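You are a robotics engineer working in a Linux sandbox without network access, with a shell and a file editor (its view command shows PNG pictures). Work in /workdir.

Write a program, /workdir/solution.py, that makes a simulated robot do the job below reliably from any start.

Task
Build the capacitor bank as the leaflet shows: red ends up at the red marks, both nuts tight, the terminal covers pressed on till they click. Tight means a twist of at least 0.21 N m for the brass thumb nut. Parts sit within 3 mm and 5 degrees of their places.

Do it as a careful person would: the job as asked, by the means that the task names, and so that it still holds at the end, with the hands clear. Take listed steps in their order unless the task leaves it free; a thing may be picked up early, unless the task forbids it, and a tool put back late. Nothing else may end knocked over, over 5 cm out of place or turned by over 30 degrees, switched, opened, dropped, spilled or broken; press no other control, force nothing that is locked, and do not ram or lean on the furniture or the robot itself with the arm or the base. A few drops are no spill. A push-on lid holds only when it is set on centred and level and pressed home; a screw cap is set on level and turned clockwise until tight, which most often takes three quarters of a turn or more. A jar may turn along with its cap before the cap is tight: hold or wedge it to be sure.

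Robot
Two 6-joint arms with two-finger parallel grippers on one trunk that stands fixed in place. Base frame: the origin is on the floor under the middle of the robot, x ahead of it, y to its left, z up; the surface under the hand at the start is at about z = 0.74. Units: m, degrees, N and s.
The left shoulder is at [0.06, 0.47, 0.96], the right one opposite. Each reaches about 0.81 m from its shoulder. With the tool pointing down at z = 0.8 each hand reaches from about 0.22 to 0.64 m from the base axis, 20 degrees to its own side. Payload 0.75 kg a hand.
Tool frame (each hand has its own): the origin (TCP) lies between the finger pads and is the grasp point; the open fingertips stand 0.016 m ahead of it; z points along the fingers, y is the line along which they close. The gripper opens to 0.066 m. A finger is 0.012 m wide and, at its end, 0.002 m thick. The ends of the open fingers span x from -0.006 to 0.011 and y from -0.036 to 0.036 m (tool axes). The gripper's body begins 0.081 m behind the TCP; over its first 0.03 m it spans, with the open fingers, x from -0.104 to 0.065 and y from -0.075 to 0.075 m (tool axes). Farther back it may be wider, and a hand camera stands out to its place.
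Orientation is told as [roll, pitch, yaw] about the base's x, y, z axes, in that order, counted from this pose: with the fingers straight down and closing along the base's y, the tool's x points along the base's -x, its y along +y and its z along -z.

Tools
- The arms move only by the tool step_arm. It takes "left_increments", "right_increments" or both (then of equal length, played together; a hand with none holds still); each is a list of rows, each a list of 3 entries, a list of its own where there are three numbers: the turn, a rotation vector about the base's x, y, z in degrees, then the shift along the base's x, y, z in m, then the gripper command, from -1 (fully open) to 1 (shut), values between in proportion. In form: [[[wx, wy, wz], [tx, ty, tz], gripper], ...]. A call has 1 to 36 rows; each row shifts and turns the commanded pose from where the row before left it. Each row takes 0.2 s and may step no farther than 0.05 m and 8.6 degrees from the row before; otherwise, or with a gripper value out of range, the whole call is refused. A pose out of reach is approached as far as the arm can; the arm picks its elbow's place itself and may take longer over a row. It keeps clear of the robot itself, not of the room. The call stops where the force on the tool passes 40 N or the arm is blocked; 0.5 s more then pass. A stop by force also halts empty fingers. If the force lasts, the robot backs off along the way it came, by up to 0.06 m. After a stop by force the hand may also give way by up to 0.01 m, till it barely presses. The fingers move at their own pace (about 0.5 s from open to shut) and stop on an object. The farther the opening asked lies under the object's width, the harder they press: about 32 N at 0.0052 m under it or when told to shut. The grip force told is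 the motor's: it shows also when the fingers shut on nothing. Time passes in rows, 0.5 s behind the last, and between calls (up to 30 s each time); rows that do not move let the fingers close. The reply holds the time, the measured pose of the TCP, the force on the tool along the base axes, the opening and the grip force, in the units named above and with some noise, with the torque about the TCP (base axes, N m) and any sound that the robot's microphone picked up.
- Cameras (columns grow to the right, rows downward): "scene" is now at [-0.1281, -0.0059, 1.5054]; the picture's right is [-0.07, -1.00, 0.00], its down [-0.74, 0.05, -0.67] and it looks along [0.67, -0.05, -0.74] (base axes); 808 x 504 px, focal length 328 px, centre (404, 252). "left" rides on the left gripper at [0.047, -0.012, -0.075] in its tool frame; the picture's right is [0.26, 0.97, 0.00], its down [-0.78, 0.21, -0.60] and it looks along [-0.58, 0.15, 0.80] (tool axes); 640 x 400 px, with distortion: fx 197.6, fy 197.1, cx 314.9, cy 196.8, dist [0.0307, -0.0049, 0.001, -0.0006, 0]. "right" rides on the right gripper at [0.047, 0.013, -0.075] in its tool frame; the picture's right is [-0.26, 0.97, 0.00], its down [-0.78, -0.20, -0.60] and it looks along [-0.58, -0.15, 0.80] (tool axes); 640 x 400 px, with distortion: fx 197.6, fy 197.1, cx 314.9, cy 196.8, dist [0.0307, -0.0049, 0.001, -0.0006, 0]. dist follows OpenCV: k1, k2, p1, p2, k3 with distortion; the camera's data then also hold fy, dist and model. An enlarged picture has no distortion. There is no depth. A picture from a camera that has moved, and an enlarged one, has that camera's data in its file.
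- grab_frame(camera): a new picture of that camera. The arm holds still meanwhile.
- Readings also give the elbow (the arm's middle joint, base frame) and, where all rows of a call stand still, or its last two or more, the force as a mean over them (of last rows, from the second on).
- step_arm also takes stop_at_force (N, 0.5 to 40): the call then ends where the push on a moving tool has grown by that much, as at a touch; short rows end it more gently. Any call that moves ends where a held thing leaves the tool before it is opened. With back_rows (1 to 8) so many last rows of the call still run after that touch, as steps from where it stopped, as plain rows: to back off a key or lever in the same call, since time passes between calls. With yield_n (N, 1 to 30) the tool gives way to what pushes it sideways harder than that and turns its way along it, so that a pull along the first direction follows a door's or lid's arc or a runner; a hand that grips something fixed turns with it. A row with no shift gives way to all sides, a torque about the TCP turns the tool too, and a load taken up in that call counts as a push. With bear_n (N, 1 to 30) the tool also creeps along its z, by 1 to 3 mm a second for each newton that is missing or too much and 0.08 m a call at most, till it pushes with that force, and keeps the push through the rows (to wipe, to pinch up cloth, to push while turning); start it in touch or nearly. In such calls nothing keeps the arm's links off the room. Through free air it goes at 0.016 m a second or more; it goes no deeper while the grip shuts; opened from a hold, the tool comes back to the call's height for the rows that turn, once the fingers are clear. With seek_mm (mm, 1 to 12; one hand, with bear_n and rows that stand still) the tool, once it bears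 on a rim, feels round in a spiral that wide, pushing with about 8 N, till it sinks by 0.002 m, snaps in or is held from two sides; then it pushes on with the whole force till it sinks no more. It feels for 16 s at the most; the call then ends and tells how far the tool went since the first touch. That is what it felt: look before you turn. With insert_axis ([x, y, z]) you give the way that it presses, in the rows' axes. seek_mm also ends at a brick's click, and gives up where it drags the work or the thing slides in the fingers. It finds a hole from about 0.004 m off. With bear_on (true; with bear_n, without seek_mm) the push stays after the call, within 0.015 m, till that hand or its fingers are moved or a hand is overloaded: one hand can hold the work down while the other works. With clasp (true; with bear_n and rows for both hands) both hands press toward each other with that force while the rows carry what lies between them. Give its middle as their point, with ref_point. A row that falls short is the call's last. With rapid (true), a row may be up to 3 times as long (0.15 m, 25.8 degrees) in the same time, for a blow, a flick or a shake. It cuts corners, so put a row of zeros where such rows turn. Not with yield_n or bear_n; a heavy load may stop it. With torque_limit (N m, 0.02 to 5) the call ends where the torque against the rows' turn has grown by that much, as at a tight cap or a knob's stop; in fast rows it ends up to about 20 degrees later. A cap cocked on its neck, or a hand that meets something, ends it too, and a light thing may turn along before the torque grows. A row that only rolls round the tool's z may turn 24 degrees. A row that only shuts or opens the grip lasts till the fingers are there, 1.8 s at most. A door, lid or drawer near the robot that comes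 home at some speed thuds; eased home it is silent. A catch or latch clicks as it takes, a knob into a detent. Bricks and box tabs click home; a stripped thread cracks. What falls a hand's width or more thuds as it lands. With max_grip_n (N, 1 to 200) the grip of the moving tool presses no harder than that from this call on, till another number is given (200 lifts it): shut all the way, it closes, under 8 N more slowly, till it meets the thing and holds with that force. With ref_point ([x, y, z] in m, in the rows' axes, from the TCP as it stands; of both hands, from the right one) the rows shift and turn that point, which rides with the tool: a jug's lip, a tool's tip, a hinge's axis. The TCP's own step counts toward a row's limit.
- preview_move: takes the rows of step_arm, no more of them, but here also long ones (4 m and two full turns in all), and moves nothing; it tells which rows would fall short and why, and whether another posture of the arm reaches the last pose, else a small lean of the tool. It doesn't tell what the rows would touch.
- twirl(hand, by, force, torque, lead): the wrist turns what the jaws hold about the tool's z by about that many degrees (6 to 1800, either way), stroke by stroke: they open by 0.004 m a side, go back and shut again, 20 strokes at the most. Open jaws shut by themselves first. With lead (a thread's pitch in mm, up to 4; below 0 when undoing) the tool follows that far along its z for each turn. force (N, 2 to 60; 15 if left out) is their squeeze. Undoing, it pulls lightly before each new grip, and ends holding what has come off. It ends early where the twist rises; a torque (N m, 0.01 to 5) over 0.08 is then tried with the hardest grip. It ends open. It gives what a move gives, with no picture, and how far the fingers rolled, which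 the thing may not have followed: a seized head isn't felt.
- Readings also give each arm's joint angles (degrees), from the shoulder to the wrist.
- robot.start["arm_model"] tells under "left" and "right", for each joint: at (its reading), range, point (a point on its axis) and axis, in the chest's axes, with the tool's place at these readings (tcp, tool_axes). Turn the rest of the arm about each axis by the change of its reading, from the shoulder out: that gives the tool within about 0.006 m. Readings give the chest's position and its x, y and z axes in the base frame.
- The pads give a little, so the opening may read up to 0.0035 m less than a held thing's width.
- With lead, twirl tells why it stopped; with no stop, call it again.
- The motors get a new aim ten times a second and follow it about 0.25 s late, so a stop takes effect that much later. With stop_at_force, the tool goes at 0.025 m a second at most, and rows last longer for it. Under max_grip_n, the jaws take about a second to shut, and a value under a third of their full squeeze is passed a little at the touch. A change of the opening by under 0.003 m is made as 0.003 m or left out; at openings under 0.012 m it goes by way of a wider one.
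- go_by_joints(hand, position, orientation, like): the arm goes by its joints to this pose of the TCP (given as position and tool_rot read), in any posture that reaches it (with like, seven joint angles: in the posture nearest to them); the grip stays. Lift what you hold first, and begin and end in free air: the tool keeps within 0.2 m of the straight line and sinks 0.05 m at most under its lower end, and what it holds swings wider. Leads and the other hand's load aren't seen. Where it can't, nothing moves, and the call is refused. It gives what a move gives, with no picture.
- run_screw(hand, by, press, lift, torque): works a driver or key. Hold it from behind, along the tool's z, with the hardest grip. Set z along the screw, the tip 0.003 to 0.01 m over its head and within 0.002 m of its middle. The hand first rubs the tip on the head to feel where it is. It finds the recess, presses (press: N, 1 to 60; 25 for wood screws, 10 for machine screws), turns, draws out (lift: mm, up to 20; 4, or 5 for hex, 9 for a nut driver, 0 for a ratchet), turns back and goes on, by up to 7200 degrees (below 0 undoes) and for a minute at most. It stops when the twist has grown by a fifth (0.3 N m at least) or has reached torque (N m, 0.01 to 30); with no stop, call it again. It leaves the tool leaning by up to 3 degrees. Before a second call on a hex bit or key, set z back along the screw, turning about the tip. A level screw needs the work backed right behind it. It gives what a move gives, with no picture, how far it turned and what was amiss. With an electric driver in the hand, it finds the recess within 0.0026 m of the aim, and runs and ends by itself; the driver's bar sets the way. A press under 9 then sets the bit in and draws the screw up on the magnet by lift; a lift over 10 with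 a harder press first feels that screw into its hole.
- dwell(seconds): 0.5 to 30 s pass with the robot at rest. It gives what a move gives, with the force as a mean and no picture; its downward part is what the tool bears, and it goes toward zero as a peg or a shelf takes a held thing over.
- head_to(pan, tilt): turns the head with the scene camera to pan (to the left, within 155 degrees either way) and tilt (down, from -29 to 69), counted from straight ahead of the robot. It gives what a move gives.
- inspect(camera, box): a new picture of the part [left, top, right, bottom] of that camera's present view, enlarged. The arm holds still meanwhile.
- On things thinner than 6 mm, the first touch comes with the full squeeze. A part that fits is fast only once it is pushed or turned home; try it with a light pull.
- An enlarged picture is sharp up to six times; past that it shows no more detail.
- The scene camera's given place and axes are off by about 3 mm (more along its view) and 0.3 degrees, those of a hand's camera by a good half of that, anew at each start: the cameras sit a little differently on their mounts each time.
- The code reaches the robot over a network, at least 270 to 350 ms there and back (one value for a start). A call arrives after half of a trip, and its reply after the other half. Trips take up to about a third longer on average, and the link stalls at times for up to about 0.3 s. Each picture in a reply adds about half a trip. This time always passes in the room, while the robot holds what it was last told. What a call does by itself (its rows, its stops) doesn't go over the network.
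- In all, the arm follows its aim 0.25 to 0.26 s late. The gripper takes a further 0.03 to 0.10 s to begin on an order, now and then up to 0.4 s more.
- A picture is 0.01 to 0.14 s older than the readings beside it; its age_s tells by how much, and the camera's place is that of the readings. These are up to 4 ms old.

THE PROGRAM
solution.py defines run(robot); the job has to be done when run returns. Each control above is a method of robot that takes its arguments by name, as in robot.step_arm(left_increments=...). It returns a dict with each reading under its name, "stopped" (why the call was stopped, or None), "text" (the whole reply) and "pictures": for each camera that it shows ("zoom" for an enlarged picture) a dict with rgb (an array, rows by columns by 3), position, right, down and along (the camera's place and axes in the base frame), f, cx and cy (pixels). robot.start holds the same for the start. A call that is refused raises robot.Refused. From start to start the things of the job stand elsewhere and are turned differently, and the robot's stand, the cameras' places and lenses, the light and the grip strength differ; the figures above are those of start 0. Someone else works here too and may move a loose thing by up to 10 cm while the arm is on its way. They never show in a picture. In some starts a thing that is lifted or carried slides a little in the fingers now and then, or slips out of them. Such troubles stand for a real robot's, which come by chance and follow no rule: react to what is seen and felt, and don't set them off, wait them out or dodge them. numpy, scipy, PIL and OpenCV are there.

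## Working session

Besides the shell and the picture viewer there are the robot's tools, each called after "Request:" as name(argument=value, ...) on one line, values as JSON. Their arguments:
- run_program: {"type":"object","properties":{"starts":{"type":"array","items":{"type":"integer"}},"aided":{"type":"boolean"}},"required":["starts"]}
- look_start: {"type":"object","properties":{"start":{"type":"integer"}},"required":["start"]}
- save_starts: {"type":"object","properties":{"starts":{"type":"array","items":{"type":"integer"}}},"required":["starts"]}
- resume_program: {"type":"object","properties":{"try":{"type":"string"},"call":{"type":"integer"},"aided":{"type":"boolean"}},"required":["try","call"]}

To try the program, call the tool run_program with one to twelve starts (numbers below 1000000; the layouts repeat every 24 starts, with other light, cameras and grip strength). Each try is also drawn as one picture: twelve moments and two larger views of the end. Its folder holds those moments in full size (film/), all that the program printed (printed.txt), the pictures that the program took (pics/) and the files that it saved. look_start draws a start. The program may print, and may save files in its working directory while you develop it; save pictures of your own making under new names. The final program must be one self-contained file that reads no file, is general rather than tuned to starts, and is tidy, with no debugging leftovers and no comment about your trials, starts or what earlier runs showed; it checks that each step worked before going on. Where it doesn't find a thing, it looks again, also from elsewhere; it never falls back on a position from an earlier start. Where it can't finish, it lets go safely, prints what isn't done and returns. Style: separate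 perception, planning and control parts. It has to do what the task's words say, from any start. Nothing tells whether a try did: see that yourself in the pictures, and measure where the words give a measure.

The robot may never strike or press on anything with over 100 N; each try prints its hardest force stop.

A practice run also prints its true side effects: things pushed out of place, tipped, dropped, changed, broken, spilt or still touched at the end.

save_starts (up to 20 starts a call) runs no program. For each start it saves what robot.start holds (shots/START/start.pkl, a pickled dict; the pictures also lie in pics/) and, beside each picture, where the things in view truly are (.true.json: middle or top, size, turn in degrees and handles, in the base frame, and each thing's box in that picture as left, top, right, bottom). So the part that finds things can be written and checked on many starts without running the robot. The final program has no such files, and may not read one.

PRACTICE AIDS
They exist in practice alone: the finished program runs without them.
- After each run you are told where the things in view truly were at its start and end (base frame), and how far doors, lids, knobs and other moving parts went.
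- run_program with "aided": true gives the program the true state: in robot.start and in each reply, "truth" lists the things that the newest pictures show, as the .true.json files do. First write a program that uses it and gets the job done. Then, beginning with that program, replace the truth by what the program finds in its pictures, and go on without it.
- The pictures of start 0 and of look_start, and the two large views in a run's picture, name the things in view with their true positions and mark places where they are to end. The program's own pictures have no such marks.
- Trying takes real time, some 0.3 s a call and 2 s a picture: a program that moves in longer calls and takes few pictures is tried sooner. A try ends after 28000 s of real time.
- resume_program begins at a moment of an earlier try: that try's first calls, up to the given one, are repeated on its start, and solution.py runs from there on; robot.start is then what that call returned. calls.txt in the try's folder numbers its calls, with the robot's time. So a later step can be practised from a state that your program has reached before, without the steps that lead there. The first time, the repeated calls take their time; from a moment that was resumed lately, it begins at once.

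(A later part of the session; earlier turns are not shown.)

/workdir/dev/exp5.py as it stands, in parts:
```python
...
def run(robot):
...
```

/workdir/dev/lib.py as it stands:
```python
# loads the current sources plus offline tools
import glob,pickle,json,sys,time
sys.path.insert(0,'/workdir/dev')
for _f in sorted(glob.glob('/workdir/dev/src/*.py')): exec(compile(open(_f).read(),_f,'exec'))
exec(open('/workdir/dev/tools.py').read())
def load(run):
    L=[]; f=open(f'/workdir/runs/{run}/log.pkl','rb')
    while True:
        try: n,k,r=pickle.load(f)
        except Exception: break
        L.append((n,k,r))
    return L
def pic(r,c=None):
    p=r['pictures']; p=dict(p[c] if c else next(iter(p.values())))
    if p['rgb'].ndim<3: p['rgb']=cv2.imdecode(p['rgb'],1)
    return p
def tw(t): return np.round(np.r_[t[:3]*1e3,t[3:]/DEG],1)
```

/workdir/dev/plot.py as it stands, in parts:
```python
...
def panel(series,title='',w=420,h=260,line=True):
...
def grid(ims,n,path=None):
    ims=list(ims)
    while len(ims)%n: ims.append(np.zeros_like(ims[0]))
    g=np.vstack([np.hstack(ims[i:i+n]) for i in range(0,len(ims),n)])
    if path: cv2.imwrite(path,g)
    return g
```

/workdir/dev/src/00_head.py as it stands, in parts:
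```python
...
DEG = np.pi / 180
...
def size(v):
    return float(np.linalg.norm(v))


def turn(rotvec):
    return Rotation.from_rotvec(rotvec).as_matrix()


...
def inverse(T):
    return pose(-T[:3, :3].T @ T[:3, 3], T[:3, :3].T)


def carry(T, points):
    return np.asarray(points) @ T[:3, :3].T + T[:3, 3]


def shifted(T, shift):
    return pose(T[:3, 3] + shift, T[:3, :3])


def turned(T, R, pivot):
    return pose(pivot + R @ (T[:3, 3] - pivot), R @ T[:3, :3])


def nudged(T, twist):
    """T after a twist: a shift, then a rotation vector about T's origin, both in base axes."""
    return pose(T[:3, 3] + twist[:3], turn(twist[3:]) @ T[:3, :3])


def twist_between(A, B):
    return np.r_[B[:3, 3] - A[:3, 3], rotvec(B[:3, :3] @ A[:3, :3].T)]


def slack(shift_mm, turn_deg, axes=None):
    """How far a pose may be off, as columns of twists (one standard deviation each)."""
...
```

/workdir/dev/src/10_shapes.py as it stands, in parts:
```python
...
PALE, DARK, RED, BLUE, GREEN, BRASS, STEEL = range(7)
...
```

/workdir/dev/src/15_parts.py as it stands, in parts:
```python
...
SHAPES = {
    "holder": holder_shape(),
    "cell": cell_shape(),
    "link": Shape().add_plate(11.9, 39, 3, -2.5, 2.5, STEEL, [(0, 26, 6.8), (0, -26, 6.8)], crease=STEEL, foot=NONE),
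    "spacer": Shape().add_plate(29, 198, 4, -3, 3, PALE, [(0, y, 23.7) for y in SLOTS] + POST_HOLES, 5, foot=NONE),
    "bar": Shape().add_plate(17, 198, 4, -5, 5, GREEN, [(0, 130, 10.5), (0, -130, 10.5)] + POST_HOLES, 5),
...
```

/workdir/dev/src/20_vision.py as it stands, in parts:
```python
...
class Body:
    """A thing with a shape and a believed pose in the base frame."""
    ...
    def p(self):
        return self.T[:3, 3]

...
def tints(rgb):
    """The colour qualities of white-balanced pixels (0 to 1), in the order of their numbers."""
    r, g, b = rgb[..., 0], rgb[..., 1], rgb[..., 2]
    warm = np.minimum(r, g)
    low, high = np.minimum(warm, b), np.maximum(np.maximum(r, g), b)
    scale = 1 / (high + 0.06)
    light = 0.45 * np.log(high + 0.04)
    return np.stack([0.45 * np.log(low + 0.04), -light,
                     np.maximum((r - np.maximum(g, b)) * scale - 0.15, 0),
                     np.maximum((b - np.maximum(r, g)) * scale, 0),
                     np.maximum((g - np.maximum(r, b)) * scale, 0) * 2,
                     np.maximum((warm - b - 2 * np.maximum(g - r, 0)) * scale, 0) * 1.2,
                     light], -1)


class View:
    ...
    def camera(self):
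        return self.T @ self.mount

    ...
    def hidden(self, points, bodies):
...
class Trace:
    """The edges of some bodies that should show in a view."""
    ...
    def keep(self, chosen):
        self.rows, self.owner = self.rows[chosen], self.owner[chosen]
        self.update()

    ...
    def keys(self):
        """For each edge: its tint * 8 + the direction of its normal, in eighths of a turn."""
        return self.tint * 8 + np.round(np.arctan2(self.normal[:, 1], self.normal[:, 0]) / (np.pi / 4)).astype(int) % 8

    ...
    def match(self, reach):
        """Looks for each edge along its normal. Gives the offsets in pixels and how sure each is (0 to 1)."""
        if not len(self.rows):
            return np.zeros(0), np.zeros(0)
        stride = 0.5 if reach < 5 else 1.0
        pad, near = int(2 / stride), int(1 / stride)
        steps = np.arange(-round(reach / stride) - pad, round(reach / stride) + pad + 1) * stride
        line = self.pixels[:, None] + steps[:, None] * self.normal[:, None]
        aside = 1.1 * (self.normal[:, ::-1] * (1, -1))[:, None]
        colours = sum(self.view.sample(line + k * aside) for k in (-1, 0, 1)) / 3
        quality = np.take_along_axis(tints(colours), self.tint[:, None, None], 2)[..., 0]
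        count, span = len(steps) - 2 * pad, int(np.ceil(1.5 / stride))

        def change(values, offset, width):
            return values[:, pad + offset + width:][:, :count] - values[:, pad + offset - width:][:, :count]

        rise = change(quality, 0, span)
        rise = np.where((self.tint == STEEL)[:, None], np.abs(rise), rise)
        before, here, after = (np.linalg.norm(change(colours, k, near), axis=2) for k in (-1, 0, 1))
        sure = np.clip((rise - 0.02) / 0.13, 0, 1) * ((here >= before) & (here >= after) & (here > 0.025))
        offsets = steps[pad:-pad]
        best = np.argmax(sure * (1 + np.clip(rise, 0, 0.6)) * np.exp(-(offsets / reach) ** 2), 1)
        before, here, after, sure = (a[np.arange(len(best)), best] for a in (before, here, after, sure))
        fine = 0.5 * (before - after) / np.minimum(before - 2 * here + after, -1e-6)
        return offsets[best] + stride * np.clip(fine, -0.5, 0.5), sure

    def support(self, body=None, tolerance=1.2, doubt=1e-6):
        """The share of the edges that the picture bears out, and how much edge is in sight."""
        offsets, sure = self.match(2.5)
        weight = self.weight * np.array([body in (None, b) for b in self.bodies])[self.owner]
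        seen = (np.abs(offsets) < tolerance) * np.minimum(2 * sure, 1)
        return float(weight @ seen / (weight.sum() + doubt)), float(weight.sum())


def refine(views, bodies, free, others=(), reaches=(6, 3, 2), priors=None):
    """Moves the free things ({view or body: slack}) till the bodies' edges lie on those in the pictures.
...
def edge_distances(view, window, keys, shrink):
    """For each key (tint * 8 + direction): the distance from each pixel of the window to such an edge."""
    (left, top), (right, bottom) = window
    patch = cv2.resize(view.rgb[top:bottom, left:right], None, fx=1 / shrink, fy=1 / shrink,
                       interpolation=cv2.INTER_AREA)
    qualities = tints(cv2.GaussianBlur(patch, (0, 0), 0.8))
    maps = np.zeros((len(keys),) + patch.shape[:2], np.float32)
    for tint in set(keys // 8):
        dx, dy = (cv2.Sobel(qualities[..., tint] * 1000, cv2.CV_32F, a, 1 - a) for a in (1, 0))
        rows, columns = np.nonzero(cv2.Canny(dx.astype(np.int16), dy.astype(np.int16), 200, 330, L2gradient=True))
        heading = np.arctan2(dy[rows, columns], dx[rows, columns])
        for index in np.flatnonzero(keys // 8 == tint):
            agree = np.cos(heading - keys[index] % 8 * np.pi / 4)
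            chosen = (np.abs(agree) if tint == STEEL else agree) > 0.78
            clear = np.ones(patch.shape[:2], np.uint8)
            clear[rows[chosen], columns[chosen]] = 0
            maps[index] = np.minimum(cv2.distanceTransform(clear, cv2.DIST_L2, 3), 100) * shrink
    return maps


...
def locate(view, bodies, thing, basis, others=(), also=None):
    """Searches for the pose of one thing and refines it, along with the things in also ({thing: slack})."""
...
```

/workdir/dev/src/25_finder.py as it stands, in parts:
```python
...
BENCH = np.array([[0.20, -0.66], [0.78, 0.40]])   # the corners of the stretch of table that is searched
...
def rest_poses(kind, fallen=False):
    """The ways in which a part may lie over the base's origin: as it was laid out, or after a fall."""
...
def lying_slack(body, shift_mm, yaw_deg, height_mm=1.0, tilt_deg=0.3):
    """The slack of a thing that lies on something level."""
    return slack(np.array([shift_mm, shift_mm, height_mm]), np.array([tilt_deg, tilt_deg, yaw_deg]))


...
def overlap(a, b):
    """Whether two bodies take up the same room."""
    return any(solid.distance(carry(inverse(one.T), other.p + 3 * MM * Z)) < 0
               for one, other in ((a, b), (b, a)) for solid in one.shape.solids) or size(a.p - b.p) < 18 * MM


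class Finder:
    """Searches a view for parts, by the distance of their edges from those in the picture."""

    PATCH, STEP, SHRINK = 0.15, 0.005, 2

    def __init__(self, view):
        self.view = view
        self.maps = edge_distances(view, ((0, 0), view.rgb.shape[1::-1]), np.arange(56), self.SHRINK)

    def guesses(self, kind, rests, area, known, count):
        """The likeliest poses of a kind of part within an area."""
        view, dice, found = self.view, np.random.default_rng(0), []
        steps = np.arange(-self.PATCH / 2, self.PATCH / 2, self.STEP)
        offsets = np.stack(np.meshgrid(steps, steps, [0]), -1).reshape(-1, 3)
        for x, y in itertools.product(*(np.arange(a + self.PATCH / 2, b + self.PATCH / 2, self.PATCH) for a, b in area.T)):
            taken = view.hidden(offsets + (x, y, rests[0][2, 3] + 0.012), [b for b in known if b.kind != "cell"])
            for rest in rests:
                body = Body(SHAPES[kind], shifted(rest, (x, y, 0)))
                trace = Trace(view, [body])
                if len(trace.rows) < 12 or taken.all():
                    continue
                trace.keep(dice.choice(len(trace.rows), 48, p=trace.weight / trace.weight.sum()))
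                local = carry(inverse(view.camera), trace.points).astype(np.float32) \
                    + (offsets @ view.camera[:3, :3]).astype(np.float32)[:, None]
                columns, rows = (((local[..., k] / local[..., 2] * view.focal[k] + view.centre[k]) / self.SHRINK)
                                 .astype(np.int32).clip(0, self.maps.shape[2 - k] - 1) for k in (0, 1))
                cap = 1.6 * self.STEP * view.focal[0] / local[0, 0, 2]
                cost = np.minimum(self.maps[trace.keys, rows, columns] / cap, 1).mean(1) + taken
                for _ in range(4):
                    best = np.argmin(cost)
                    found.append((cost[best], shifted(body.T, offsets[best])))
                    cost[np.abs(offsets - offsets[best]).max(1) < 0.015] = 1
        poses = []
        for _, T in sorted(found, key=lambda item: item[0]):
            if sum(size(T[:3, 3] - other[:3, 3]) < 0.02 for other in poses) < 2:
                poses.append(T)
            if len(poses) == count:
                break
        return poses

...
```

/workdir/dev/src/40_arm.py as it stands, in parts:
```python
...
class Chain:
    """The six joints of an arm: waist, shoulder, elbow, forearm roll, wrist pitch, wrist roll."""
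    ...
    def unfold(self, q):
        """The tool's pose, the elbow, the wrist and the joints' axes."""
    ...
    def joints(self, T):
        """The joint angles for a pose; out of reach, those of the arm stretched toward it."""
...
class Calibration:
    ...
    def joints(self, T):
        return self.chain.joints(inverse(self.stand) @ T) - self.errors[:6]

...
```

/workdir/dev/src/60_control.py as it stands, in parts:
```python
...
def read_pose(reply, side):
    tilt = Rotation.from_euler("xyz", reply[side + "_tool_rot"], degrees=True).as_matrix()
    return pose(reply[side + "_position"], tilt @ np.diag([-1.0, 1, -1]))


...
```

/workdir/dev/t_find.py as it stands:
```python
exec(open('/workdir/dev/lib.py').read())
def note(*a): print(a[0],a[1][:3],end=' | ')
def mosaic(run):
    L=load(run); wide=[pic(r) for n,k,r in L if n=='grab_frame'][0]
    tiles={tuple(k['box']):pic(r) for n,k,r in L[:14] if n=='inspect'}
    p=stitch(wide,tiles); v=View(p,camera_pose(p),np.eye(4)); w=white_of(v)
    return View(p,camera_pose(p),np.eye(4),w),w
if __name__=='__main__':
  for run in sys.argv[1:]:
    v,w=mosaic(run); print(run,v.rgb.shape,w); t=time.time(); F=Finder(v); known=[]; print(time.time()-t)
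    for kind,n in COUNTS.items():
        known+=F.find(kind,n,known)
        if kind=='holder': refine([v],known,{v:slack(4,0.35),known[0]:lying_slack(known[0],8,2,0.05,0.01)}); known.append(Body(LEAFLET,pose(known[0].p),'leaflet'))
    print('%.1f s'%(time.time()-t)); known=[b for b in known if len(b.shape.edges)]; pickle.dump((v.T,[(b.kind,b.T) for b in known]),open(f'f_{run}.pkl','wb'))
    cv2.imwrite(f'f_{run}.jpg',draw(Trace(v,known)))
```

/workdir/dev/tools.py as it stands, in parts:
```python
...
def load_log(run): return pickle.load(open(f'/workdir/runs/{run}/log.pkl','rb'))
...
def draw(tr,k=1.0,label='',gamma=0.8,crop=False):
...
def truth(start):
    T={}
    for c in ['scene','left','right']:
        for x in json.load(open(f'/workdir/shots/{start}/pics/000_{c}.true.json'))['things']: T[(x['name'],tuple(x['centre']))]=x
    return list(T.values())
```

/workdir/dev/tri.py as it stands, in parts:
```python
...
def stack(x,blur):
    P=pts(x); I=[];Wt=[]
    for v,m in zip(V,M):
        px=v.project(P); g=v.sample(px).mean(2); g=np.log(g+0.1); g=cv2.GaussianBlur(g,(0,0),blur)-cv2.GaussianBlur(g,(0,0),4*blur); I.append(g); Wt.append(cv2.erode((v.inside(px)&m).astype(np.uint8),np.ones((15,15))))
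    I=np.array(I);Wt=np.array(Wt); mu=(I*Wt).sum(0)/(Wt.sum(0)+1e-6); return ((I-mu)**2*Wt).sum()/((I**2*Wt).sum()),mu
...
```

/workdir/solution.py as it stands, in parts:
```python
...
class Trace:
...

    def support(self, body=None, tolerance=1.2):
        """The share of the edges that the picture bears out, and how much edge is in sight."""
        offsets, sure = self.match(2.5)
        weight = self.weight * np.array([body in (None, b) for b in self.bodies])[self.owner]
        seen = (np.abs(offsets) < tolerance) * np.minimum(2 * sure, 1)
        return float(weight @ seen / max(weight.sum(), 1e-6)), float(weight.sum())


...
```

View /workdir/dev/a.png

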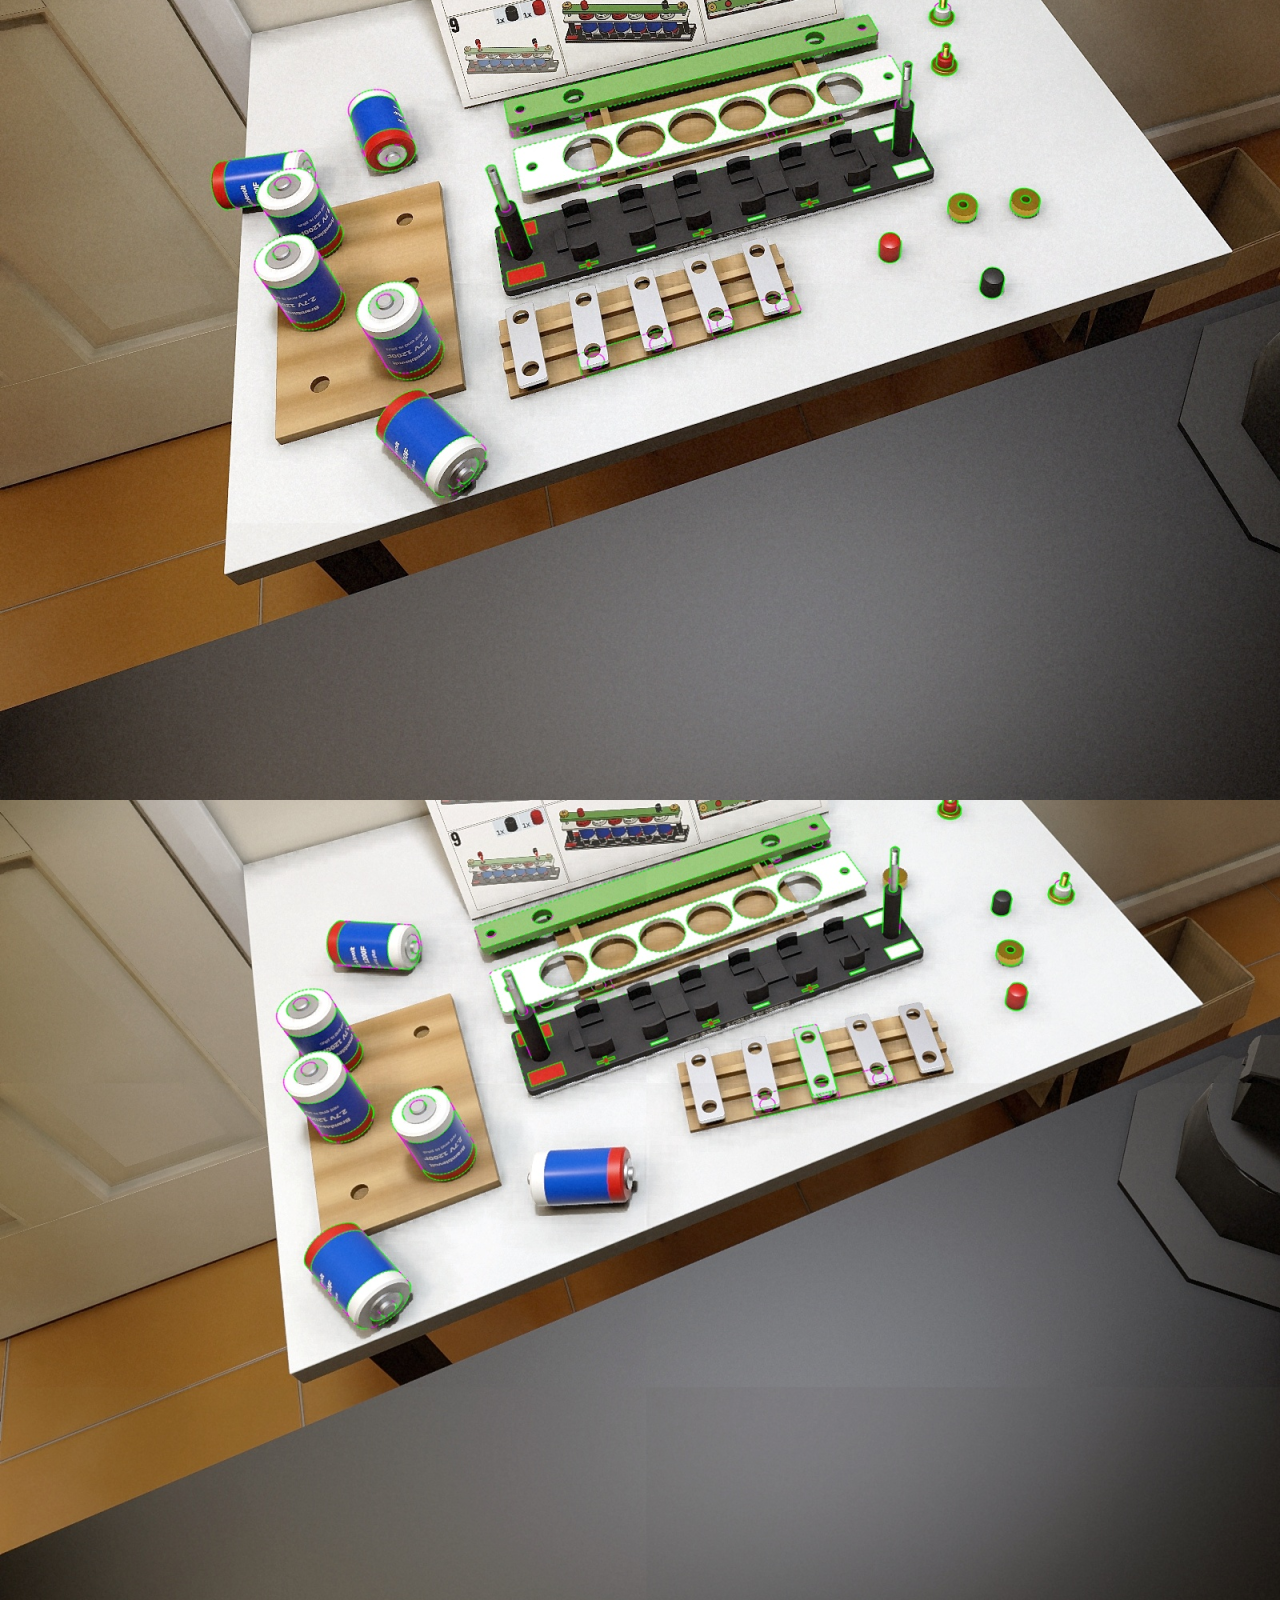

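```bash
cd /workdir/dev; python3 - <<'E'
s=open('src/20_vision.py').read()
s=s.replace('''    light = 0.45 * np.log(high + 0.04)
    return np.stack([0.45 * np.log(low + 0.04), -light,''','''    pale = 0.45 * np.log(low + 0.04)
    return np.stack([pale, -0.45 * np.log(high + 0.04),''').replace('''                     light], -1)
''','''                     pale], -1)


def greyness(rgb):
    """1 for pixels without colour, 0 for those with a clear one."""
    return np.clip((0.42 - np.ptp(rgb, axis=-1) / (rgb.max(-1) + 0.1)) / 0.14, 0, 1)
''')
s=s.replace('''        rise = np.where((self.tint == STEEL)[:, None], np.abs(rise), rise)
''','''        rise = np.where((self.tint == STEEL)[:, None], np.abs(rise) * greyness(colours[:, 2 * pad:]), rise)
''')
s=s.replace('''            chosen = (np.abs(agree) if tint == STEEL else agree) > 0.78
''','''            chosen = agree > 0.78
            if tint == STEEL:
                within = patch[(rows + round(2 * np.sin(way))).clip(0, len(patch) - 1),
                               (columns + round(2 * np.cos(way))).clip(0, patch.shape[1] - 1)]
                chosen = (np.abs(agree) > 0.78) & (greyness(within) > 0.5)
''').replace('''            agree = np.cos(heading - keys[index] % 8 * np.pi / 4)
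''','''            way = keys[index] % 8 * np.pi / 4
            agree = np.cos(heading - way)
''')
s=s.replace('''def support(self, body=None, tolerance=1.2, doubt=1e-6):''','''def support(self, body=None, tolerance=1.2):''')
s=s.replace('''        return float(weight @ seen / (weight.sum() + doubt)), float(weight.sum())''','''        telling = weight * np.where(self.tint == STEEL, 0.35, 1)
        return float(telling @ seen / (telling.sum() + 1e-6)), float(weight.sum())''')
open('src/20_vision.py','w').write(s)
s=open('src/25_finder.py').read()
a=s.index("        poses = []\n"); 
s=s[:a]+'''        return [T for cost, T in sorted(found, key=lambda item: item[0]) if cost < 1]

    def mark(self, body, others):
        """How well the picture bears a body out; a half-hidden one counts for less."""
        share, in_sight = Trace(self.view, [body], others).support()
        return share * (0.7 + 0.3 * in_sight / (Trace(self.view, [body]).weight.sum() + 1e-6))

    def find(self, kind, count, known, area=BENCH, fallen=False):
        """Up to count parts of a kind, other than the known bodies."""
        long = kind in ("holder", "spacer", "bar")
        tried, pool, sure = [], [], []
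        for T in self.guesses(kind, rest_poses(kind, fallen), area, [b for b in known if not len(b.shape.edges)]):
            body = Body(SHAPES[kind], T, kind)
            if sum(size(T[:3, 3] - p) < 0.015 for p in tried) > 2 or any(overlap(body, b) for b in known + sure):
                continue
            tried.append(body.p)
            locate(self.view, [body], body, lying_slack(body, 3, 1.5 if long else 8), known + sure)
            if not any(overlap(body, b) for b in known):
                pool.append(body)
                if self.mark(body, known + sure) > (0.88 if long else 0.8) and not any(overlap(body, b) for b in sure):
                    sure.append(body)
            if len(sure) == count or len(tried) > 12 + 6 * count:
                break
        found = []
        while pool and len(found) < count:
            marks = [self.mark(body, known + found) for body in pool]
            note(kind, np.sort(marks)[::-1][:3], len(tried), pool[np.argmax(marks)].p)  #DEV
            if max(marks) < 0.58:
                break
            found.append(pool[np.argmax(marks)])
            pool = [body for body in pool if not overlap(body, found[-1])]
        return found
'''
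s=s.replace('''    def guesses(self, kind, rests, area, known, count):
        """The likeliest poses of a kind of part within an area."""''','''    def guesses(self, kind, rests, area, screens):
        """Poses that a kind of part may have within an area, the likeliest first."""''').replace('''rests[0][2, 3] + 0.012), [b for b in known if b.kind != "cell"])''','''rests[0][2, 3] + 0.012), screens)''')
open('src/25_finder.py','w').write(s)
s=open('t_find.py').read()
s=s.replace("print(a[0],a[1][:3],end=' | ')","print(a[0][:9],a[1][:2],a[2],end='|')")
open('t_find.py','w').write(s)
E
(python3 t_find.py 009_start1 009_start2 009_start7 > a.txt &  python3 t_find.py 009_start10 009_start11 009_start13 008_start6 > b.txt; wait); cat a.txt b.txt
```

```text
009_start1 (1484, 2424, 3) [1.   0.93 0.84]
0.6246929168701172
holder [0.96] 1|bar [0.97] 1|spacer [0.98] 1|cell [0.9 0.9] 49|cell [0.9  0.88] 49|cell [0.88 0.79] 49|cell [0.79 0.72] 49|cell [0.74 0.72] 49|cell [0.72 0.55] 49|link [0.95 0.95] 17|link [0.95 0.92] 17|link [0.92 0.92] 17|link [0.92 0.91] 17|link [0.91 0.61] 17|red termi [0.92] 1|white ter [0.95] 1|nut [0.96 0.93] 2|nut [0.93] 2|red cover [1.] 1|black cov [1.] 1|22.6 s
009_start2 (1368, 2424, 3) [1.   0.94 0.84]
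0.5707464218139648
holder [0.94] 1|bar [0.95] 1|spacer [0.99] 1|cell [0.83 0.81] 49|cell [0.81 0.8 ] 49|cell [0.8  0.74] 49|cell [0.74 0.74] 49|cell [0.77 0.72] 49|cell [0.72 0.72] 49|link [0.96 0.94] 43|link [0.94 0.94] 43|link [0.94 0.91] 43|link [0.91 0.59] 43|link [0.59 0.59] 43|red termi [0.95] 1|white ter [0.94] 1|nut [1.   0.98] 2|nut [0.98] 2|red cover [1.] 1|black cov [1.] 1|25.0 s
009_start7 (1336, 2424, 3) [1.   0.87 0.8 ]
0.6834516525268555
holder [0.95] 1|bar [0.97] 1|spacer [0.98] 1|cell [0.86 0.84] 49|cell [0.84 0.77] 49|cell [0.77 0.75] 49|cell [0.74 0.74] 49|cell [0.75 0.71] 49|cell [0.71 0.53] 49|link [0.93 0.92] 43|link [0.92 0.9 ] 43|link [0.9 0.9] 43|link [0.9 0.6] 43|link [0.6  0.59] 43|red termi [0.93] 1|white ter [0.93] 1|nut [0.99 0.98] 2|nut [0.98] 2|red cover [0.98] 1|black cov [1.] 1|25.6 s
009_start10 (1308, 2424, 3) [1.   0.95 0.87]
0.550816535949707
holder [0.96] 1|bar [0.97] 1|spacer [0.99] 1|cell [0.8 0.8] 49|cell [0.79 0.78] 49|cell [0.73 0.72] 49|cell [0.79 0.79] 49|cell [0.81 0.81] 49|cell [0.72 0.71] 49|link [0.96 0.96] 43|link [0.96 0.94] 43|link [0.94 0.63] 43|link [0.63 0.63] 43|link [0.63 0.62] 43|red termi [0.92] 1|white ter [0.92] 1|nut [1.   0.98] 2|nut [0.98] 2|red cover [1.] 1|black cov [1.] 1|22.9 s
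009_start11 (1388, 1616, 3) [1.   0.98 0.93]
0.41499805450439453
holder [0.97] 1|bar [0.94] 1|spacer [0.98] 1|cell [0.86 0.85] 49|cell [0.85 0.78] 49|cell [0.78 0.77] 49|cell [0.77 0.75] 49|cell [0.75 0.74] 49|cell [0.74 0.7 ] 49|link [0.94 0.92] 16|link [0.92 0.92] 16|link [0.92 0.91] 16|link [0.91 0.88] 16|link [0.88 0.52] 16|red termi [0.93] 1|white ter [0.94] 1|nut [0.98 0.85] 25|nut [0.85 0.4 ] 25|red cover [1.] 1|black cov [1.] 1|20.2 s
009_start13 (1512, 2424, 3) [1.   0.96 0.88]
1.2145812511444092
holder [0.95] 1|bar [0.95] 1|spacer [0.99] 1|cell [0.76 0.76] 49|cell [0.71 0.71] 49|cell [0.71 0.64] 49|cell [0.64 0.61] 49|cell [0.61 0.59] 49|cell [0.59 0.59] 49|link [0.93 0.93] 29|link [0.93 0.93] 29|link [0.93 0.93] 29|link [0.93 0.91] 29|link [0.91 0.72] 29|red termi [0.91] 1|white ter [0.93] 1|nut [1.   0.96] 2|nut [0.96] 2|red cover [0.88] 1|black cov [0.87] 1|23.1 s
008_start6 (1008, 2424, 3) [1.   0.95 0.88]
0.5531444549560547
holder [0.96] 1|bar [0.94] 1|spacer [0.98] 1|cell [0.87 0.8 ] 49|cell [0.8 0.8] 49|cell [0.73 0.71] 49|cell [0.75 0.64] 49|cell [0.64 0.64] 49|cell [0.64 0.63] 49|link [0.92 0.91] 25|link [0.91 0.91] 25|link [0.91 0.9 ] 25|link [0.9 0.9] 25|link [0.9  0.44] 25|red termi [0.91] 1|white ter [0.93] 1|nut [0.97 0.93] 2|nut [0.93] 2|red cover [1.] 1|black cov [1.] 1|17.4 s
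```

```bash
cd /workdir/dev; python3 - <<'E'
exec(open('/workdir/dev/t_find.py').read().split("if __name__")[0])
ims=[]
for run in('009_start13','008_start6'):
    v,w=mosaic(run); v.T,B=pickle.load(open(f'f_{run}.pkl','rb')); B=[Body(SHAPES[k],T,k) for k,T in B]
    for b in B:
        if b.kind=='cell':
            tr=Trace(v,[b],B); ims.append(cv2.resize(draw(tr,crop=True,label='%.2f %s'%(tr.support()[0],(b.p*1e3).round())),None,fx=0.7,fy=0.7,interpolation=cv2.INTER_AREA))
grid(ims,4,'a.png')
E
```

```text
(no output)
```

View /workdir/dev/a.png

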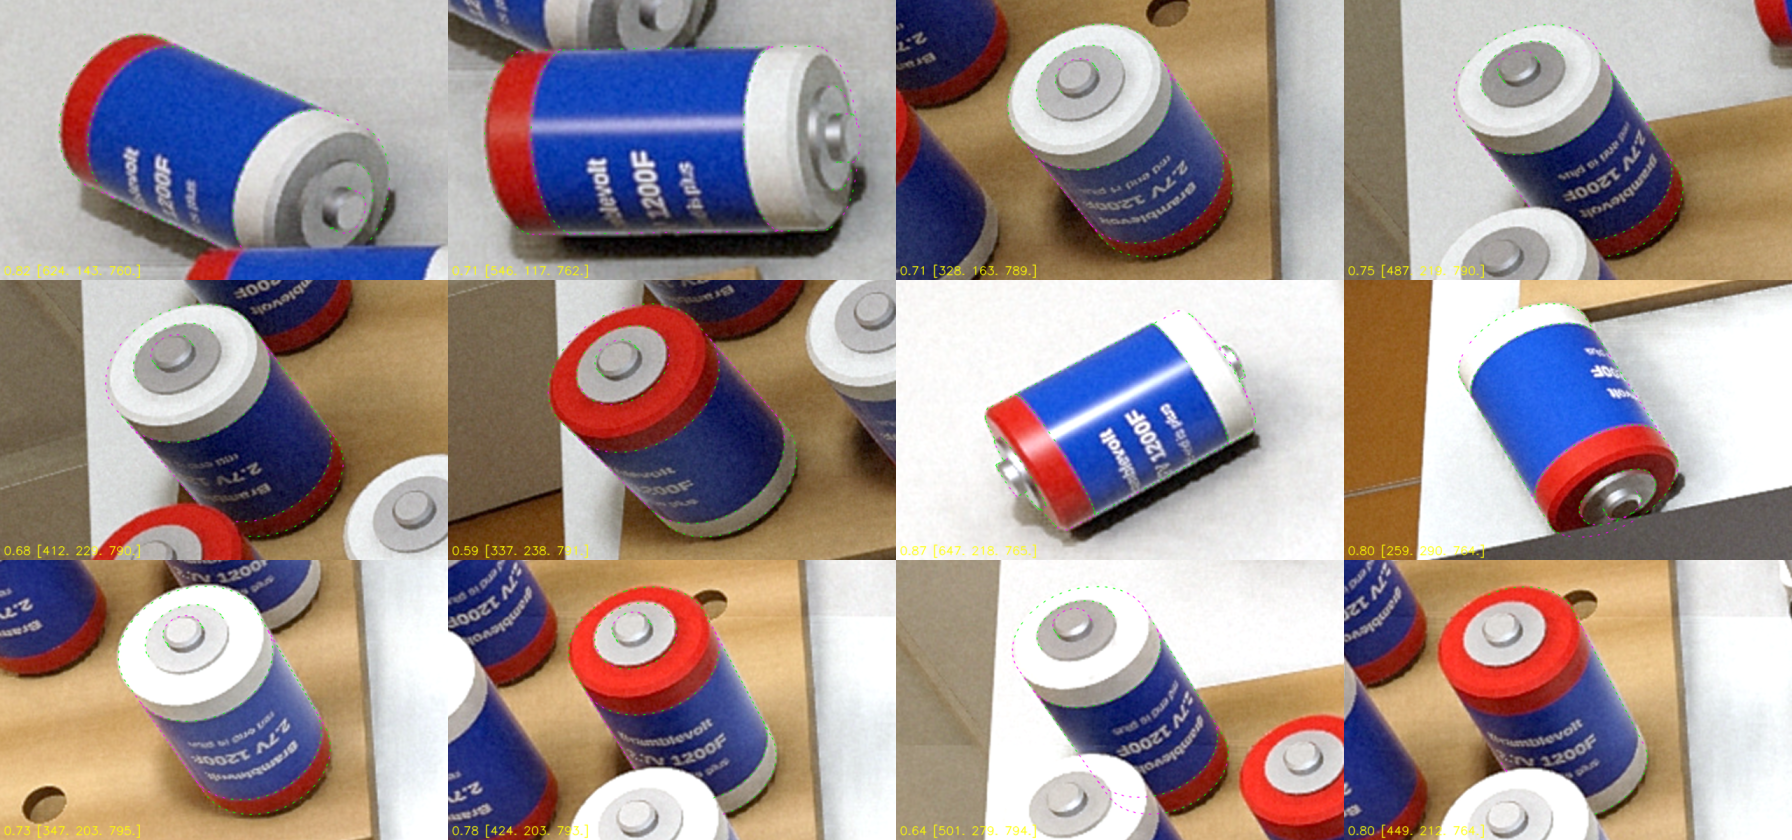

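```bash
cd /workdir/dev; python3 - <<'E'
s=open('src/25_finder.py').read()
a=s.index("    def guesses("); b=s.index("    def mark(")
s=s[:a]+'''    def misfit(self, points, keys, offsets, reach):
        """How far the edge points, at each offset, lie from like edges in the picture: 0 to 1 at reach."""
        view = self.view
        local = carry(inverse(view.camera), points).astype(np.float32) \\
            + (offsets @ view.camera[:3, :3]).astype(np.float32)[:, None]
        columns, rows = (((local[..., k] / local[..., 2] * view.focal[k] + view.centre[k] + 0.5) / self.SHRINK)
                         .astype(np.int32).clip(0, self.maps.shape[2 - k] - 1) for k in (0, 1))
        return np.minimum(self.maps[keys, rows, columns] / (reach * view.focal[0] / local[0, 0, 2]), 1).mean(1)

    def guesses(self, kind, rests, area, screens):
        """Poses that a kind of part may have within an area, the likeliest first."""
        dice, coarse, fine = np.random.default_rng(0), [], []
        offsets = level_grid(self.PATCH / 2, self.STEP)
        for x, y in itertools.product(*(np.arange(a, b, self.PATCH) + self.PATCH / 2 for a, b in area.T)):
            taken = self.view.hidden(offsets + (x, y, rests[0][2, 3] + 0.012), screens)
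            for rest in rests:
                body = Body(SHAPES[kind], shifted(rest, (x, y, 0)))
                trace = Trace(self.view, [body])
                if len(trace.rows) < 12 or taken.all():
                    continue
                trace.keep(dice.choice(len(trace.rows), 64, p=trace.weight / trace.weight.sum()))
                cost = self.misfit(trace.points, trace.keys, offsets, 1.4 * self.STEP) + taken
                for _ in range(6):
                    best = np.argmin(cost)
                    coarse.append((cost[best], shifted(body.T, offsets[best]), trace.points - body.p, trace.keys))
                    cost[np.abs(offsets - offsets[best]).max(1) < 0.015] = 1
        offsets = level_grid(self.STEP, self.STEP / 4)
        for _, T, spokes, keys in sorted(coarse, key=lambda item: item[0])[:400]:
            yaws = [turn(Z * k * min(0.002 / np.abs(spokes).max(), 0.06)) for k in range(-3, 4)]
            cost = np.array([self.misfit(T[:3, 3] + spokes @ R.T, keys, offsets, 0.5 * self.STEP) for R in yaws])
            yaw, best = np.unravel_index(np.argmin(cost), cost.shape)
            fine.append((cost.min(), shifted(turned(T, yaws[yaw], T[:3, 3]), offsets[best])))
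        return [T for _, T in sorted(fine, key=lambda item: item[0])]

'''+s[b:]
s=s.replace('''class Finder:''','''def level_grid(half, step):
    steps = np.arange(-half, half + step / 2, step)
    return np.stack(np.meshgrid(steps, steps, [0]), -1).reshape(-1, 3)


class Finder:''')
s=s.replace("return share * (0.7 + 0.3 * in_sight / (Trace(self.view, [body]).weight.sum() + 1e-6))","return share * np.interp(in_sight / (Trace(self.view, [body]).weight.sum() + 1e-6), (0, 0.4, 1), (0, 0.8, 1))")
s=s.replace("(0.88 if long else 0.8)","(0.88 if long else 0.75)")
open('src/25_finder.py','w').write(s)
s=open('t_find.py').read()
s=s.replace("; pickle.dump((v.T","""
    T0=v.T; free={b:lying_slack(b,5,3,0.3,0.1) for b in known}; pri={}
    for b in known:
        z=min((r[2,3] for r in rest_poses(b.kind)),key=lambda z:abs(z-b.p[2])); pri[b]=shifted(b.T,Z*(z-b.p[2]))
    free[v]=slack(4,0.35); t=time.time(); (tr,),_=refine([v],known,free,priors=pri); print('joint',tw(twist_between(T0,v.T)),time.time()-t,np.array([tr.support(b)[0] for b in known]))
    try:
        tru=truth(int(run.split('start')[1])); C=np.array([t['centre'] for t in tru])
        d=np.array([(b.p-C[np.linalg.norm((C-b.p)[:,:2],axis=1).argmin()])*1e3 for b in known[1:]]); print((d[:,:2]-np.median(d[:,:2],0)).round(1).T, np.median(d,0))
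    except Exception as e: print(e)
    pickle.dump((v.T""")
open('t_find.py','w').write(s)
E
(python3 t_find.py 009_start1 009_start2 009_start7 > a.txt &  python3 t_find.py 009_start10 009_start11 009_start13 008_start6 > b.txt; wait); cat a.txt b.txt
```

```text
009_start1 (1484, 2424, 3) [1.   0.93 0.84]
0.73225998878479
holder [0.96] 1|bar [0.96] 1|spacer [0.98] 1|cell [0.9  0.89] 49|cell [0.89 0.88] 49|cell [0.88 0.78] 49|cell [0.78 0.74] 49|cell [0.74 0.74] 49|cell [0.74 0.73] 49|link [0.95 0.95] 11|link [0.95 0.92] 11|link [0.92 0.91] 11|link [0.91 0.9 ] 11|link [0.9 0.6] 11|red termi [0.94] 1|white ter [0.94] 1|nut [0.96 0.94] 2|nut [0.94] 2|red cover [1.] 1|black cov [1.] 1|27.5 s
joint [ 0.9  0.8 -2.  -0.1  0.   0. ] 1.5416417121887207 [0.96 0.97 0.98 0.89 0.89 0.88 0.79 0.79 0.73 0.95 0.95 0.91 0.91 0.91 0.94 0.94 0.96 0.94 1.   1.  ]
[[   1.2   -0.3    0.4    0.1   -0.3    0.     0.1   -0.2   -0.3   -0.3   -0.2   -0.3    0.6    1.2    0.6  -78.1   21.7    0.7  -65.9]
 [  -0.1    0.3   -0.3    0.5   -0.1    0.3    0.4    0.2    0.2    0.     0.7   -0.2    0.4   -0.     0.   -37.8 -139.5   -0.6  -98.4]] [ 4.15 -0.62 -0.02]
009_start2 (1368, 2424, 3) [1.   0.94 0.84]
0.5416862964630127
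holder [0.94] 1|bar [0.95] 1|spacer [0.99] 1|cell [0.81 0.8 ] 49|cell [0.8 0.8] 49|cell [0.8  0.74] 49|cell [0.74 0.74] 49|cell [0.76 0.75] 49|cell [0.74 0.72] 49|link [0.96 0.94] 8|link [0.94 0.94] 8|link [0.94 0.93] 8|link [0.93 0.91] 8|link [0.91 0.58] 8|red termi [0.95] 1|white ter [0.93] 1|nut [1.   0.98] 2|nut [0.98] 2|red cover [1.] 1|black cov [1.] 1|26.9 s
joint [ 2.6  0.1 -3.8 -0.1  0.1  0.1] 0.5842537879943848 [0.94 0.97 0.98 0.81 0.88 0.81 0.74 0.82 0.74 0.92 0.91 0.91 0.94 0.91 0.94 0.93 1.   1.   1.   1.  ]
[[   2.2   -0.8   -0.2    0.3   -0.    -0.3   -0.2    0.1   -0.2    0.     0.1   -0.5    0.3    0.1    0.5  -56.4   27.1    0.3  -59.9]
 [  -0.4   -0.4    0.3    0.3    0.2    0.     0.7    0.5   -0.2   -0.1   -0.     0.     0.    -0.4   -1.3    8.8 -120.8    0.2  -81.7]] [ 3.11  0.97 -0.  ]
009_start7 (1336, 2424, 3) [1.   0.87 0.8 ]
0.538109302520752
holder [0.95] 1|bar [0.97] 1|spacer [0.98] 1|cell [0.86 0.84] 49|cell [0.84 0.75] 49|cell [0.75 0.74] 49|cell [0.74 0.73] 49|cell [0.75 0.71] 49|cell [0.71 0.71] 49|link [0.93 0.92] 8|link [0.92 0.9 ] 8|link [0.9 0.9] 8|link [0.9 0.9] 8|link [0.9  0.52] 8|red termi [0.93] 1|white ter [0.94] 1|nut [0.99 0.98] 2|nut [0.98] 2|red cover [0.98] 1|black cov [1.] 1|25.5 s
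joint [-0.1  0.4  2.6  0.   0.1 -0. ] 0.6989624500274658 [0.95 0.97 0.98 0.87 0.85 0.77 0.73 0.79 0.73 0.93 0.92 0.9  0.91 0.91 0.94 0.95 0.99 0.98 0.98 1.  ]
[[   1.3   -0.3   -0.2    0.4    0.     0.2    1.3    0.1    0.3    0.5    0.     0.3   -0.2   -0.1   -0.7  -58.7  -19.8   -0.6 -105.9]
 [  -0.2    0.    -0.4    0.1    0.2    0.3   -0.5    0.4   -0.1    0.7   -0.2    0.7   -0.2   -0.9    0.     2.    88.6   -0.2  -23.1]] [ 6.11 -4.67 -0.04]
009_start10 (1308, 2424, 3) [1.   0.95 0.87]
0.7494480609893799
holder [0.96] 1|bar [0.97] 1|spacer [0.99] 1|cell [0.8  0.78] 49|cell [0.78 0.72] 49|cell [0.72 0.71] 49|cell [0.8  0.79] 49|cell [0.81 0.8 ] 49|cell [0.71 0.39] 49|link [0.97 0.96] 15|link [0.96 0.95] 15|link [0.95 0.94] 15|link [0.94 0.94] 15|link [0.94 0.62] 15|red termi [0.92] 1|white ter [0.93] 1|nut [0.97 0.95] 2|nut [0.95] 2|red cover [1.] 1|black cov [1.] 1|27.4 s
joint [ 2.4 -1.4 -2.4  0.1  0.1  0. ] 1.471940279006958 [0.96 0.97 0.99 0.79 0.8  0.7  0.83 0.87 0.7  0.97 0.96 0.95 0.93 0.9  0.9  0.93 0.97 0.98 1.   1.  ]
[[   2.2    0.    -0.3   -0.9   -1.    -0.9   -0.6   -0.9    0.3   -0.6    0.4    0.3   -0.6    2.2    2.6   22.8    9.     1.4  -63.8]
 [   0.9    0.4    1.8    0.     0.5    0.9    1.4    0.3   -0.1   -0.1   -0.2   -0.1   -0.2    0.6    0.2  -82.4 -140.7   -0.3  -71.6]] [ 3.49 -0.24 -0.05]
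009_start11 (1388, 1616, 3) [1.   0.98 0.93]
0.3771088123321533
holder [0.97] 1|bar [0.94] 1|spacer [0.98] 1|cell [0.9  0.89] 49|cell [0.86 0.77] 49|cell [0.77 0.77] 49|cell [0.77 0.75] 49|cell [0.75 0.72] 49|cell [0.72 0.65] 49|link [0.93 0.92] 11|link [0.92 0.92] 11|link [0.92 0.91] 11|link [0.91 0.88] 11|link [0.88 0.6 ] 11|red termi [0.91] 1|white ter [0.94] 1|nut [0.98 0.84] 20|nut [0.84 0.42] 20|red cover [1.] 1|black cov [1.] 1|26.1 s
joint [ 2.2 -2.7 -3.6  0.1  0.   0. ] 0.5884304046630859 [0.97 0.96 0.99 0.67 0.88 1.   0.71 0.76 0.73 0.94 0.93 0.92 0.9  0.88 0.92 0.94 0.98 0.96 1.   1.  ]
[[  0.7  -1.3  67.3  -1.6  19.3  -1.4  -0.6  -1.5   0.4   0.   -0.4  -0.3  -0.9   1.6   1.   54.1 -80.8   0.2  10.8]
 [ -0.5   0.  285.    0.3 293.3   0.1   0.    0.   -0.4  -0.1   0.2  -0.1  -0.4  -1.6  -1.8 -25.5 112.7  -0.8  69. ]] [ 0.62 -4.05 -0.04]
009_start13 (1512, 2424, 3) [1.   0.96 0.88]
0.624443769454956
holder [0.95] 1|bar [0.95] 1|spacer [0.99] 1|cell [0.75 0.72] 49|cell [0.72 0.71] 49|cell [0.71 0.65] 49|cell [0.65 0.63] 49|cell [0.64 0.63] 49|cell [0.71 0.33] 49|link [0.93 0.93] 10|link [0.93 0.93] 10|link [0.93 0.93] 10|link [0.93 0.91] 10|link [0.91 0.69] 10|red termi [0.91] 1|white ter [0.94] 1|nut [0.98 0.94] 2|nut [0.94] 2|red cover [0.84] 1|black cov [0.87] 1|25.3 s
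joint [-3.9  2.1  5.1 -0.1 -0.1 -0.1] 0.711590051651001 [0.95 0.95 0.99 0.8  0.8  0.73 0.67 0.68 0.75 0.94 0.93 0.93 0.92 0.92 0.91 0.93 0.98 0.94 0.95 1.  ]
[[  0.5  -0.6   2.4   2.2   2.2   3.1   2.4   2.8  -0.6  -0.9  -1.3  -0.3   0.   -2.1  -3.1   9.2  52.1  -2.  -41.7]
 [ -1.9  -1.2  -2.5  -1.6  -0.2   0.3  -0.5  -1.2   0.    0.5   0.1   0.5   0.1  -1.6   0.4 114.3  15.1   0.  -57.8]] [-1.64 -1.7   0.05]
008_start6 (1008, 2424, 3) [1.   0.95 0.88]
0.4349324703216553
holder [0.96] 1|bar [0.94] 1|spacer [0.98] 1|cell [0.87 0.8 ] 49|cell [0.8  0.73] 49|cell [0.73 0.72] 49|cell [0.75 0.64] 49|cell [0.64 0.64] 49|cell [0.63 0.63] 49|link [0.92 0.91] 6|link [0.91 0.91] 6|link [0.91 0.9 ] 6|link [0.9 0.9] 6|link [0.9  0.28] 6|red termi [0.91] 1|white ter [0.92] 1|nut [0.99 0.93] 2|nut [0.93] 2|red cover [1.] 1|black cov [1.] 1|19.7 s
joint [ 3.3 -0.7 -4.8  0.   0.   0. ] 0.3263225555419922 [0.96 0.97 0.98 0.89 0.8  0.68 0.77 0.78 0.63 0.92 0.91 0.91 0.9  0.91 0.92 0.92 1.   0.93 1.   1.  ]
[[   1.    -0.8    0.7    0.5    0.1    0.4    0.6    0.5   -0.4   -0.1    0.1   -0.3    0.    -0.    -0.4  119.8  -20.3   -0.6 -127.4]
 [  -0.1   -0.6   -0.3    0.6    0.2    0.3    0.3    0.2    0.1    0.     0.     0.     0.    -0.6   -1.2  -45.6  -61.    -0.7  -88.9]] [ 2.54 -0.87 -0.06]
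```

```bash
cd /workdir/dev; python3 - <<'E'
exec(open('/workdir/dev/t_find.py').read().split("if __name__")[0])
from collections import defaultdict
D=defaultdict(list)
for run in('009_start1','009_start2','009_start7','009_start10','009_start13','008_start6'):
    v,w=mosaic(run); v.T,B=pickle.load(open(f'f_{run}.pkl','rb')); B=[Body(SHAPES[k],T,k) for k,T in B]
    for b in B:
        if b.kind=='cell':
            tr=Trace(v,[b],B); off,sure=tr.match(3)
            for r,o,s,w in zip(tr.rows,off,sure,tr.weight):
                key=('flank',int(r[12])) if abs(r[5])>0.9 else (round(np.hypot(*r[:2])*1e3,1),round(r[2]*1e3,1),int(r[12]))
                D[str(key)].append((o,s,w))
for k in sorted(D):
    a=np.array(D[k]); g=a[:,1]>0.4
    print(k,len(a),'sure %.2f'%g.mean(),'off',np.percentile(a[g,0],[10,50,90]) if g.any() else '', 'ok %.2f'%np.mean(g&(abs(a[:,0])<1.2)))
E
```

```text
('flank', 2) 195 sure 0.56 off [-0.53  0.11  1.86] ok 0.38
('flank', 3) 1179 sure 0.69 off [-0.39  0.22  1.73] ok 0.55
('flank', 6) 361 sure 0.77 off [-0.54 -0.14  0.79] ok 0.70
(np.float64(13.0), np.float64(-38.0), 6) 73 sure 0.95 off [-0.64 -0.28  0.06] ok 0.92
(np.float64(13.0), np.float64(-40.0), 6) 374 sure 0.95 off [-0.17  0.    0.29] ok 0.91
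(np.float64(13.0), np.float64(38.0), 2) 138 sure 0.86 off [-1.76 -0.01  0.66] ok 0.65
(np.float64(13.0), np.float64(40.0), 6) 133 sure 0.83 off [-0.6  -0.19  0.27] ok 0.78
(np.float64(21.2), np.float64(-38.0), 6) 292 sure 0.64 off [-0.25  0.17  1.72] ok 0.52
(np.float64(21.2), np.float64(38.0), 2) 232 sure 0.90 off [0.02 0.33 0.89] ok 0.82
(np.float64(22.9), np.float64(-25.9), 3) 822 sure 0.82 off [-0.09  0.05  0.25] ok 0.82
(np.float64(22.9), np.float64(-36.2), 6) 498 sure 0.72 off [-0.43 -0.13  0.62] ok 0.66
(np.float64(22.9), np.float64(25.9), 3) 788 sure 0.88 off [-0.31 -0.01  0.33] ok 0.85
(np.float64(22.9), np.float64(36.2), 2) 511 sure 0.99 off [-0.31  0.05  0.5 ] ok 0.94
(np.float64(6.0), np.float64(-40.0), 6) 54 sure 0.94 off [-0.77 -0.25  0.29] ok 0.85
(np.float64(6.0), np.float64(-44.0), 6) 247 sure 0.53 off [-2.27  0.23  2.04] ok 0.33
(np.float64(6.0), np.float64(40.0), 6) 14 sure 0.79 off [-2.68 -1.18  0.07] ok 0.36
(np.float64(6.0), np.float64(44.0), 6) 104 sure 0.75 off [-1.2   0.41  2.17] ok 0.53
```

```bash
cd /workdir/dev; cat > an9.py <<'E'
exec(open('/workdir/dev/lib.py').read())
def series(L,side):
    st=L[0][2]; ch=Chain(np.array(st['chest position'])+(0.06,0.47 if side=='left' else -0.47,0))
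    C=read_pose(st,side); out=[]; qp=ch.joints(C)
    for n,k,r in L[1:]:
        if n!='step_arm' or side+'_increments' not in k: continue
        cs=[ch.joints(C)]
        for w,t,g in k[side+'_increments']: C=nudged(C,np.r_[t,np.array(w)*DEG]); cs.append(ch.joints(C))
        q=ch.joints(read_pose(r,side)); cs=np.array(cs)
        out.append((cs,q,qp,r['stopped'],np.array(r[side+'_force']))); qp=q
        if r['stopped']: break
    return ch,out
if __name__=='__main__':
  D=[]
  for run in ('006_start0','006_start1','006_start2'):
    L=load_log(run)
    if not isinstance(L[0],tuple) or L[0][0]!='start': print(type(L),type(L[0]),L[0][0] if isinstance(L[0],tuple) else list(L[0])[:5])
    for side in('left','right'):
        ch,o=series(L,side); print(run,side,len(o))
        for cs,q,qp,_,F in o:
            T,el,wr,ax=ch.unfold(q); D.append(np.r_[(cs[-1]-q)/DEG,(q-qp)/DEG,size((wr-ch.shoulder)[:2]),size((wr-el)[:2]),(cs[-1]-cs[max(-len(cs),-3)])/DEG,len(D)*0+int(run[-1])*2+(side=='right')])
  D=np.array(D); P=[]
  for j in range(6):
    x=D[:,12] if j<2 else D[:,13]; up=D[:,6+j]>2; dn=D[:,6+j]<-2
    P.append(panel([(x[up],D[up,j]),(x[dn],D[dn,j])],f'lead j{j}',line=False))
  grid(P,3,'a.png')
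E
python3 an9.py
```

```text
<class 'list'> <class 'tuple'> step_armTraceback (most recent call last):
  File "/workdir/dev/an9.py", line 19, in <module>
    ch,o=series(L,side); print(run,side,len(o))
         ~~~~~~^^^^^^^^
  File "/workdir/dev/an9.py", line 3, in series
    st=L[0][2]; ch=Chain(np.array(st['chest position'])+(0.06,0.47 if side=='left' else -0.47,0))
                                  ~~^^^^^^^^^^^^^^^^^^
KeyError: 'chest position'
```

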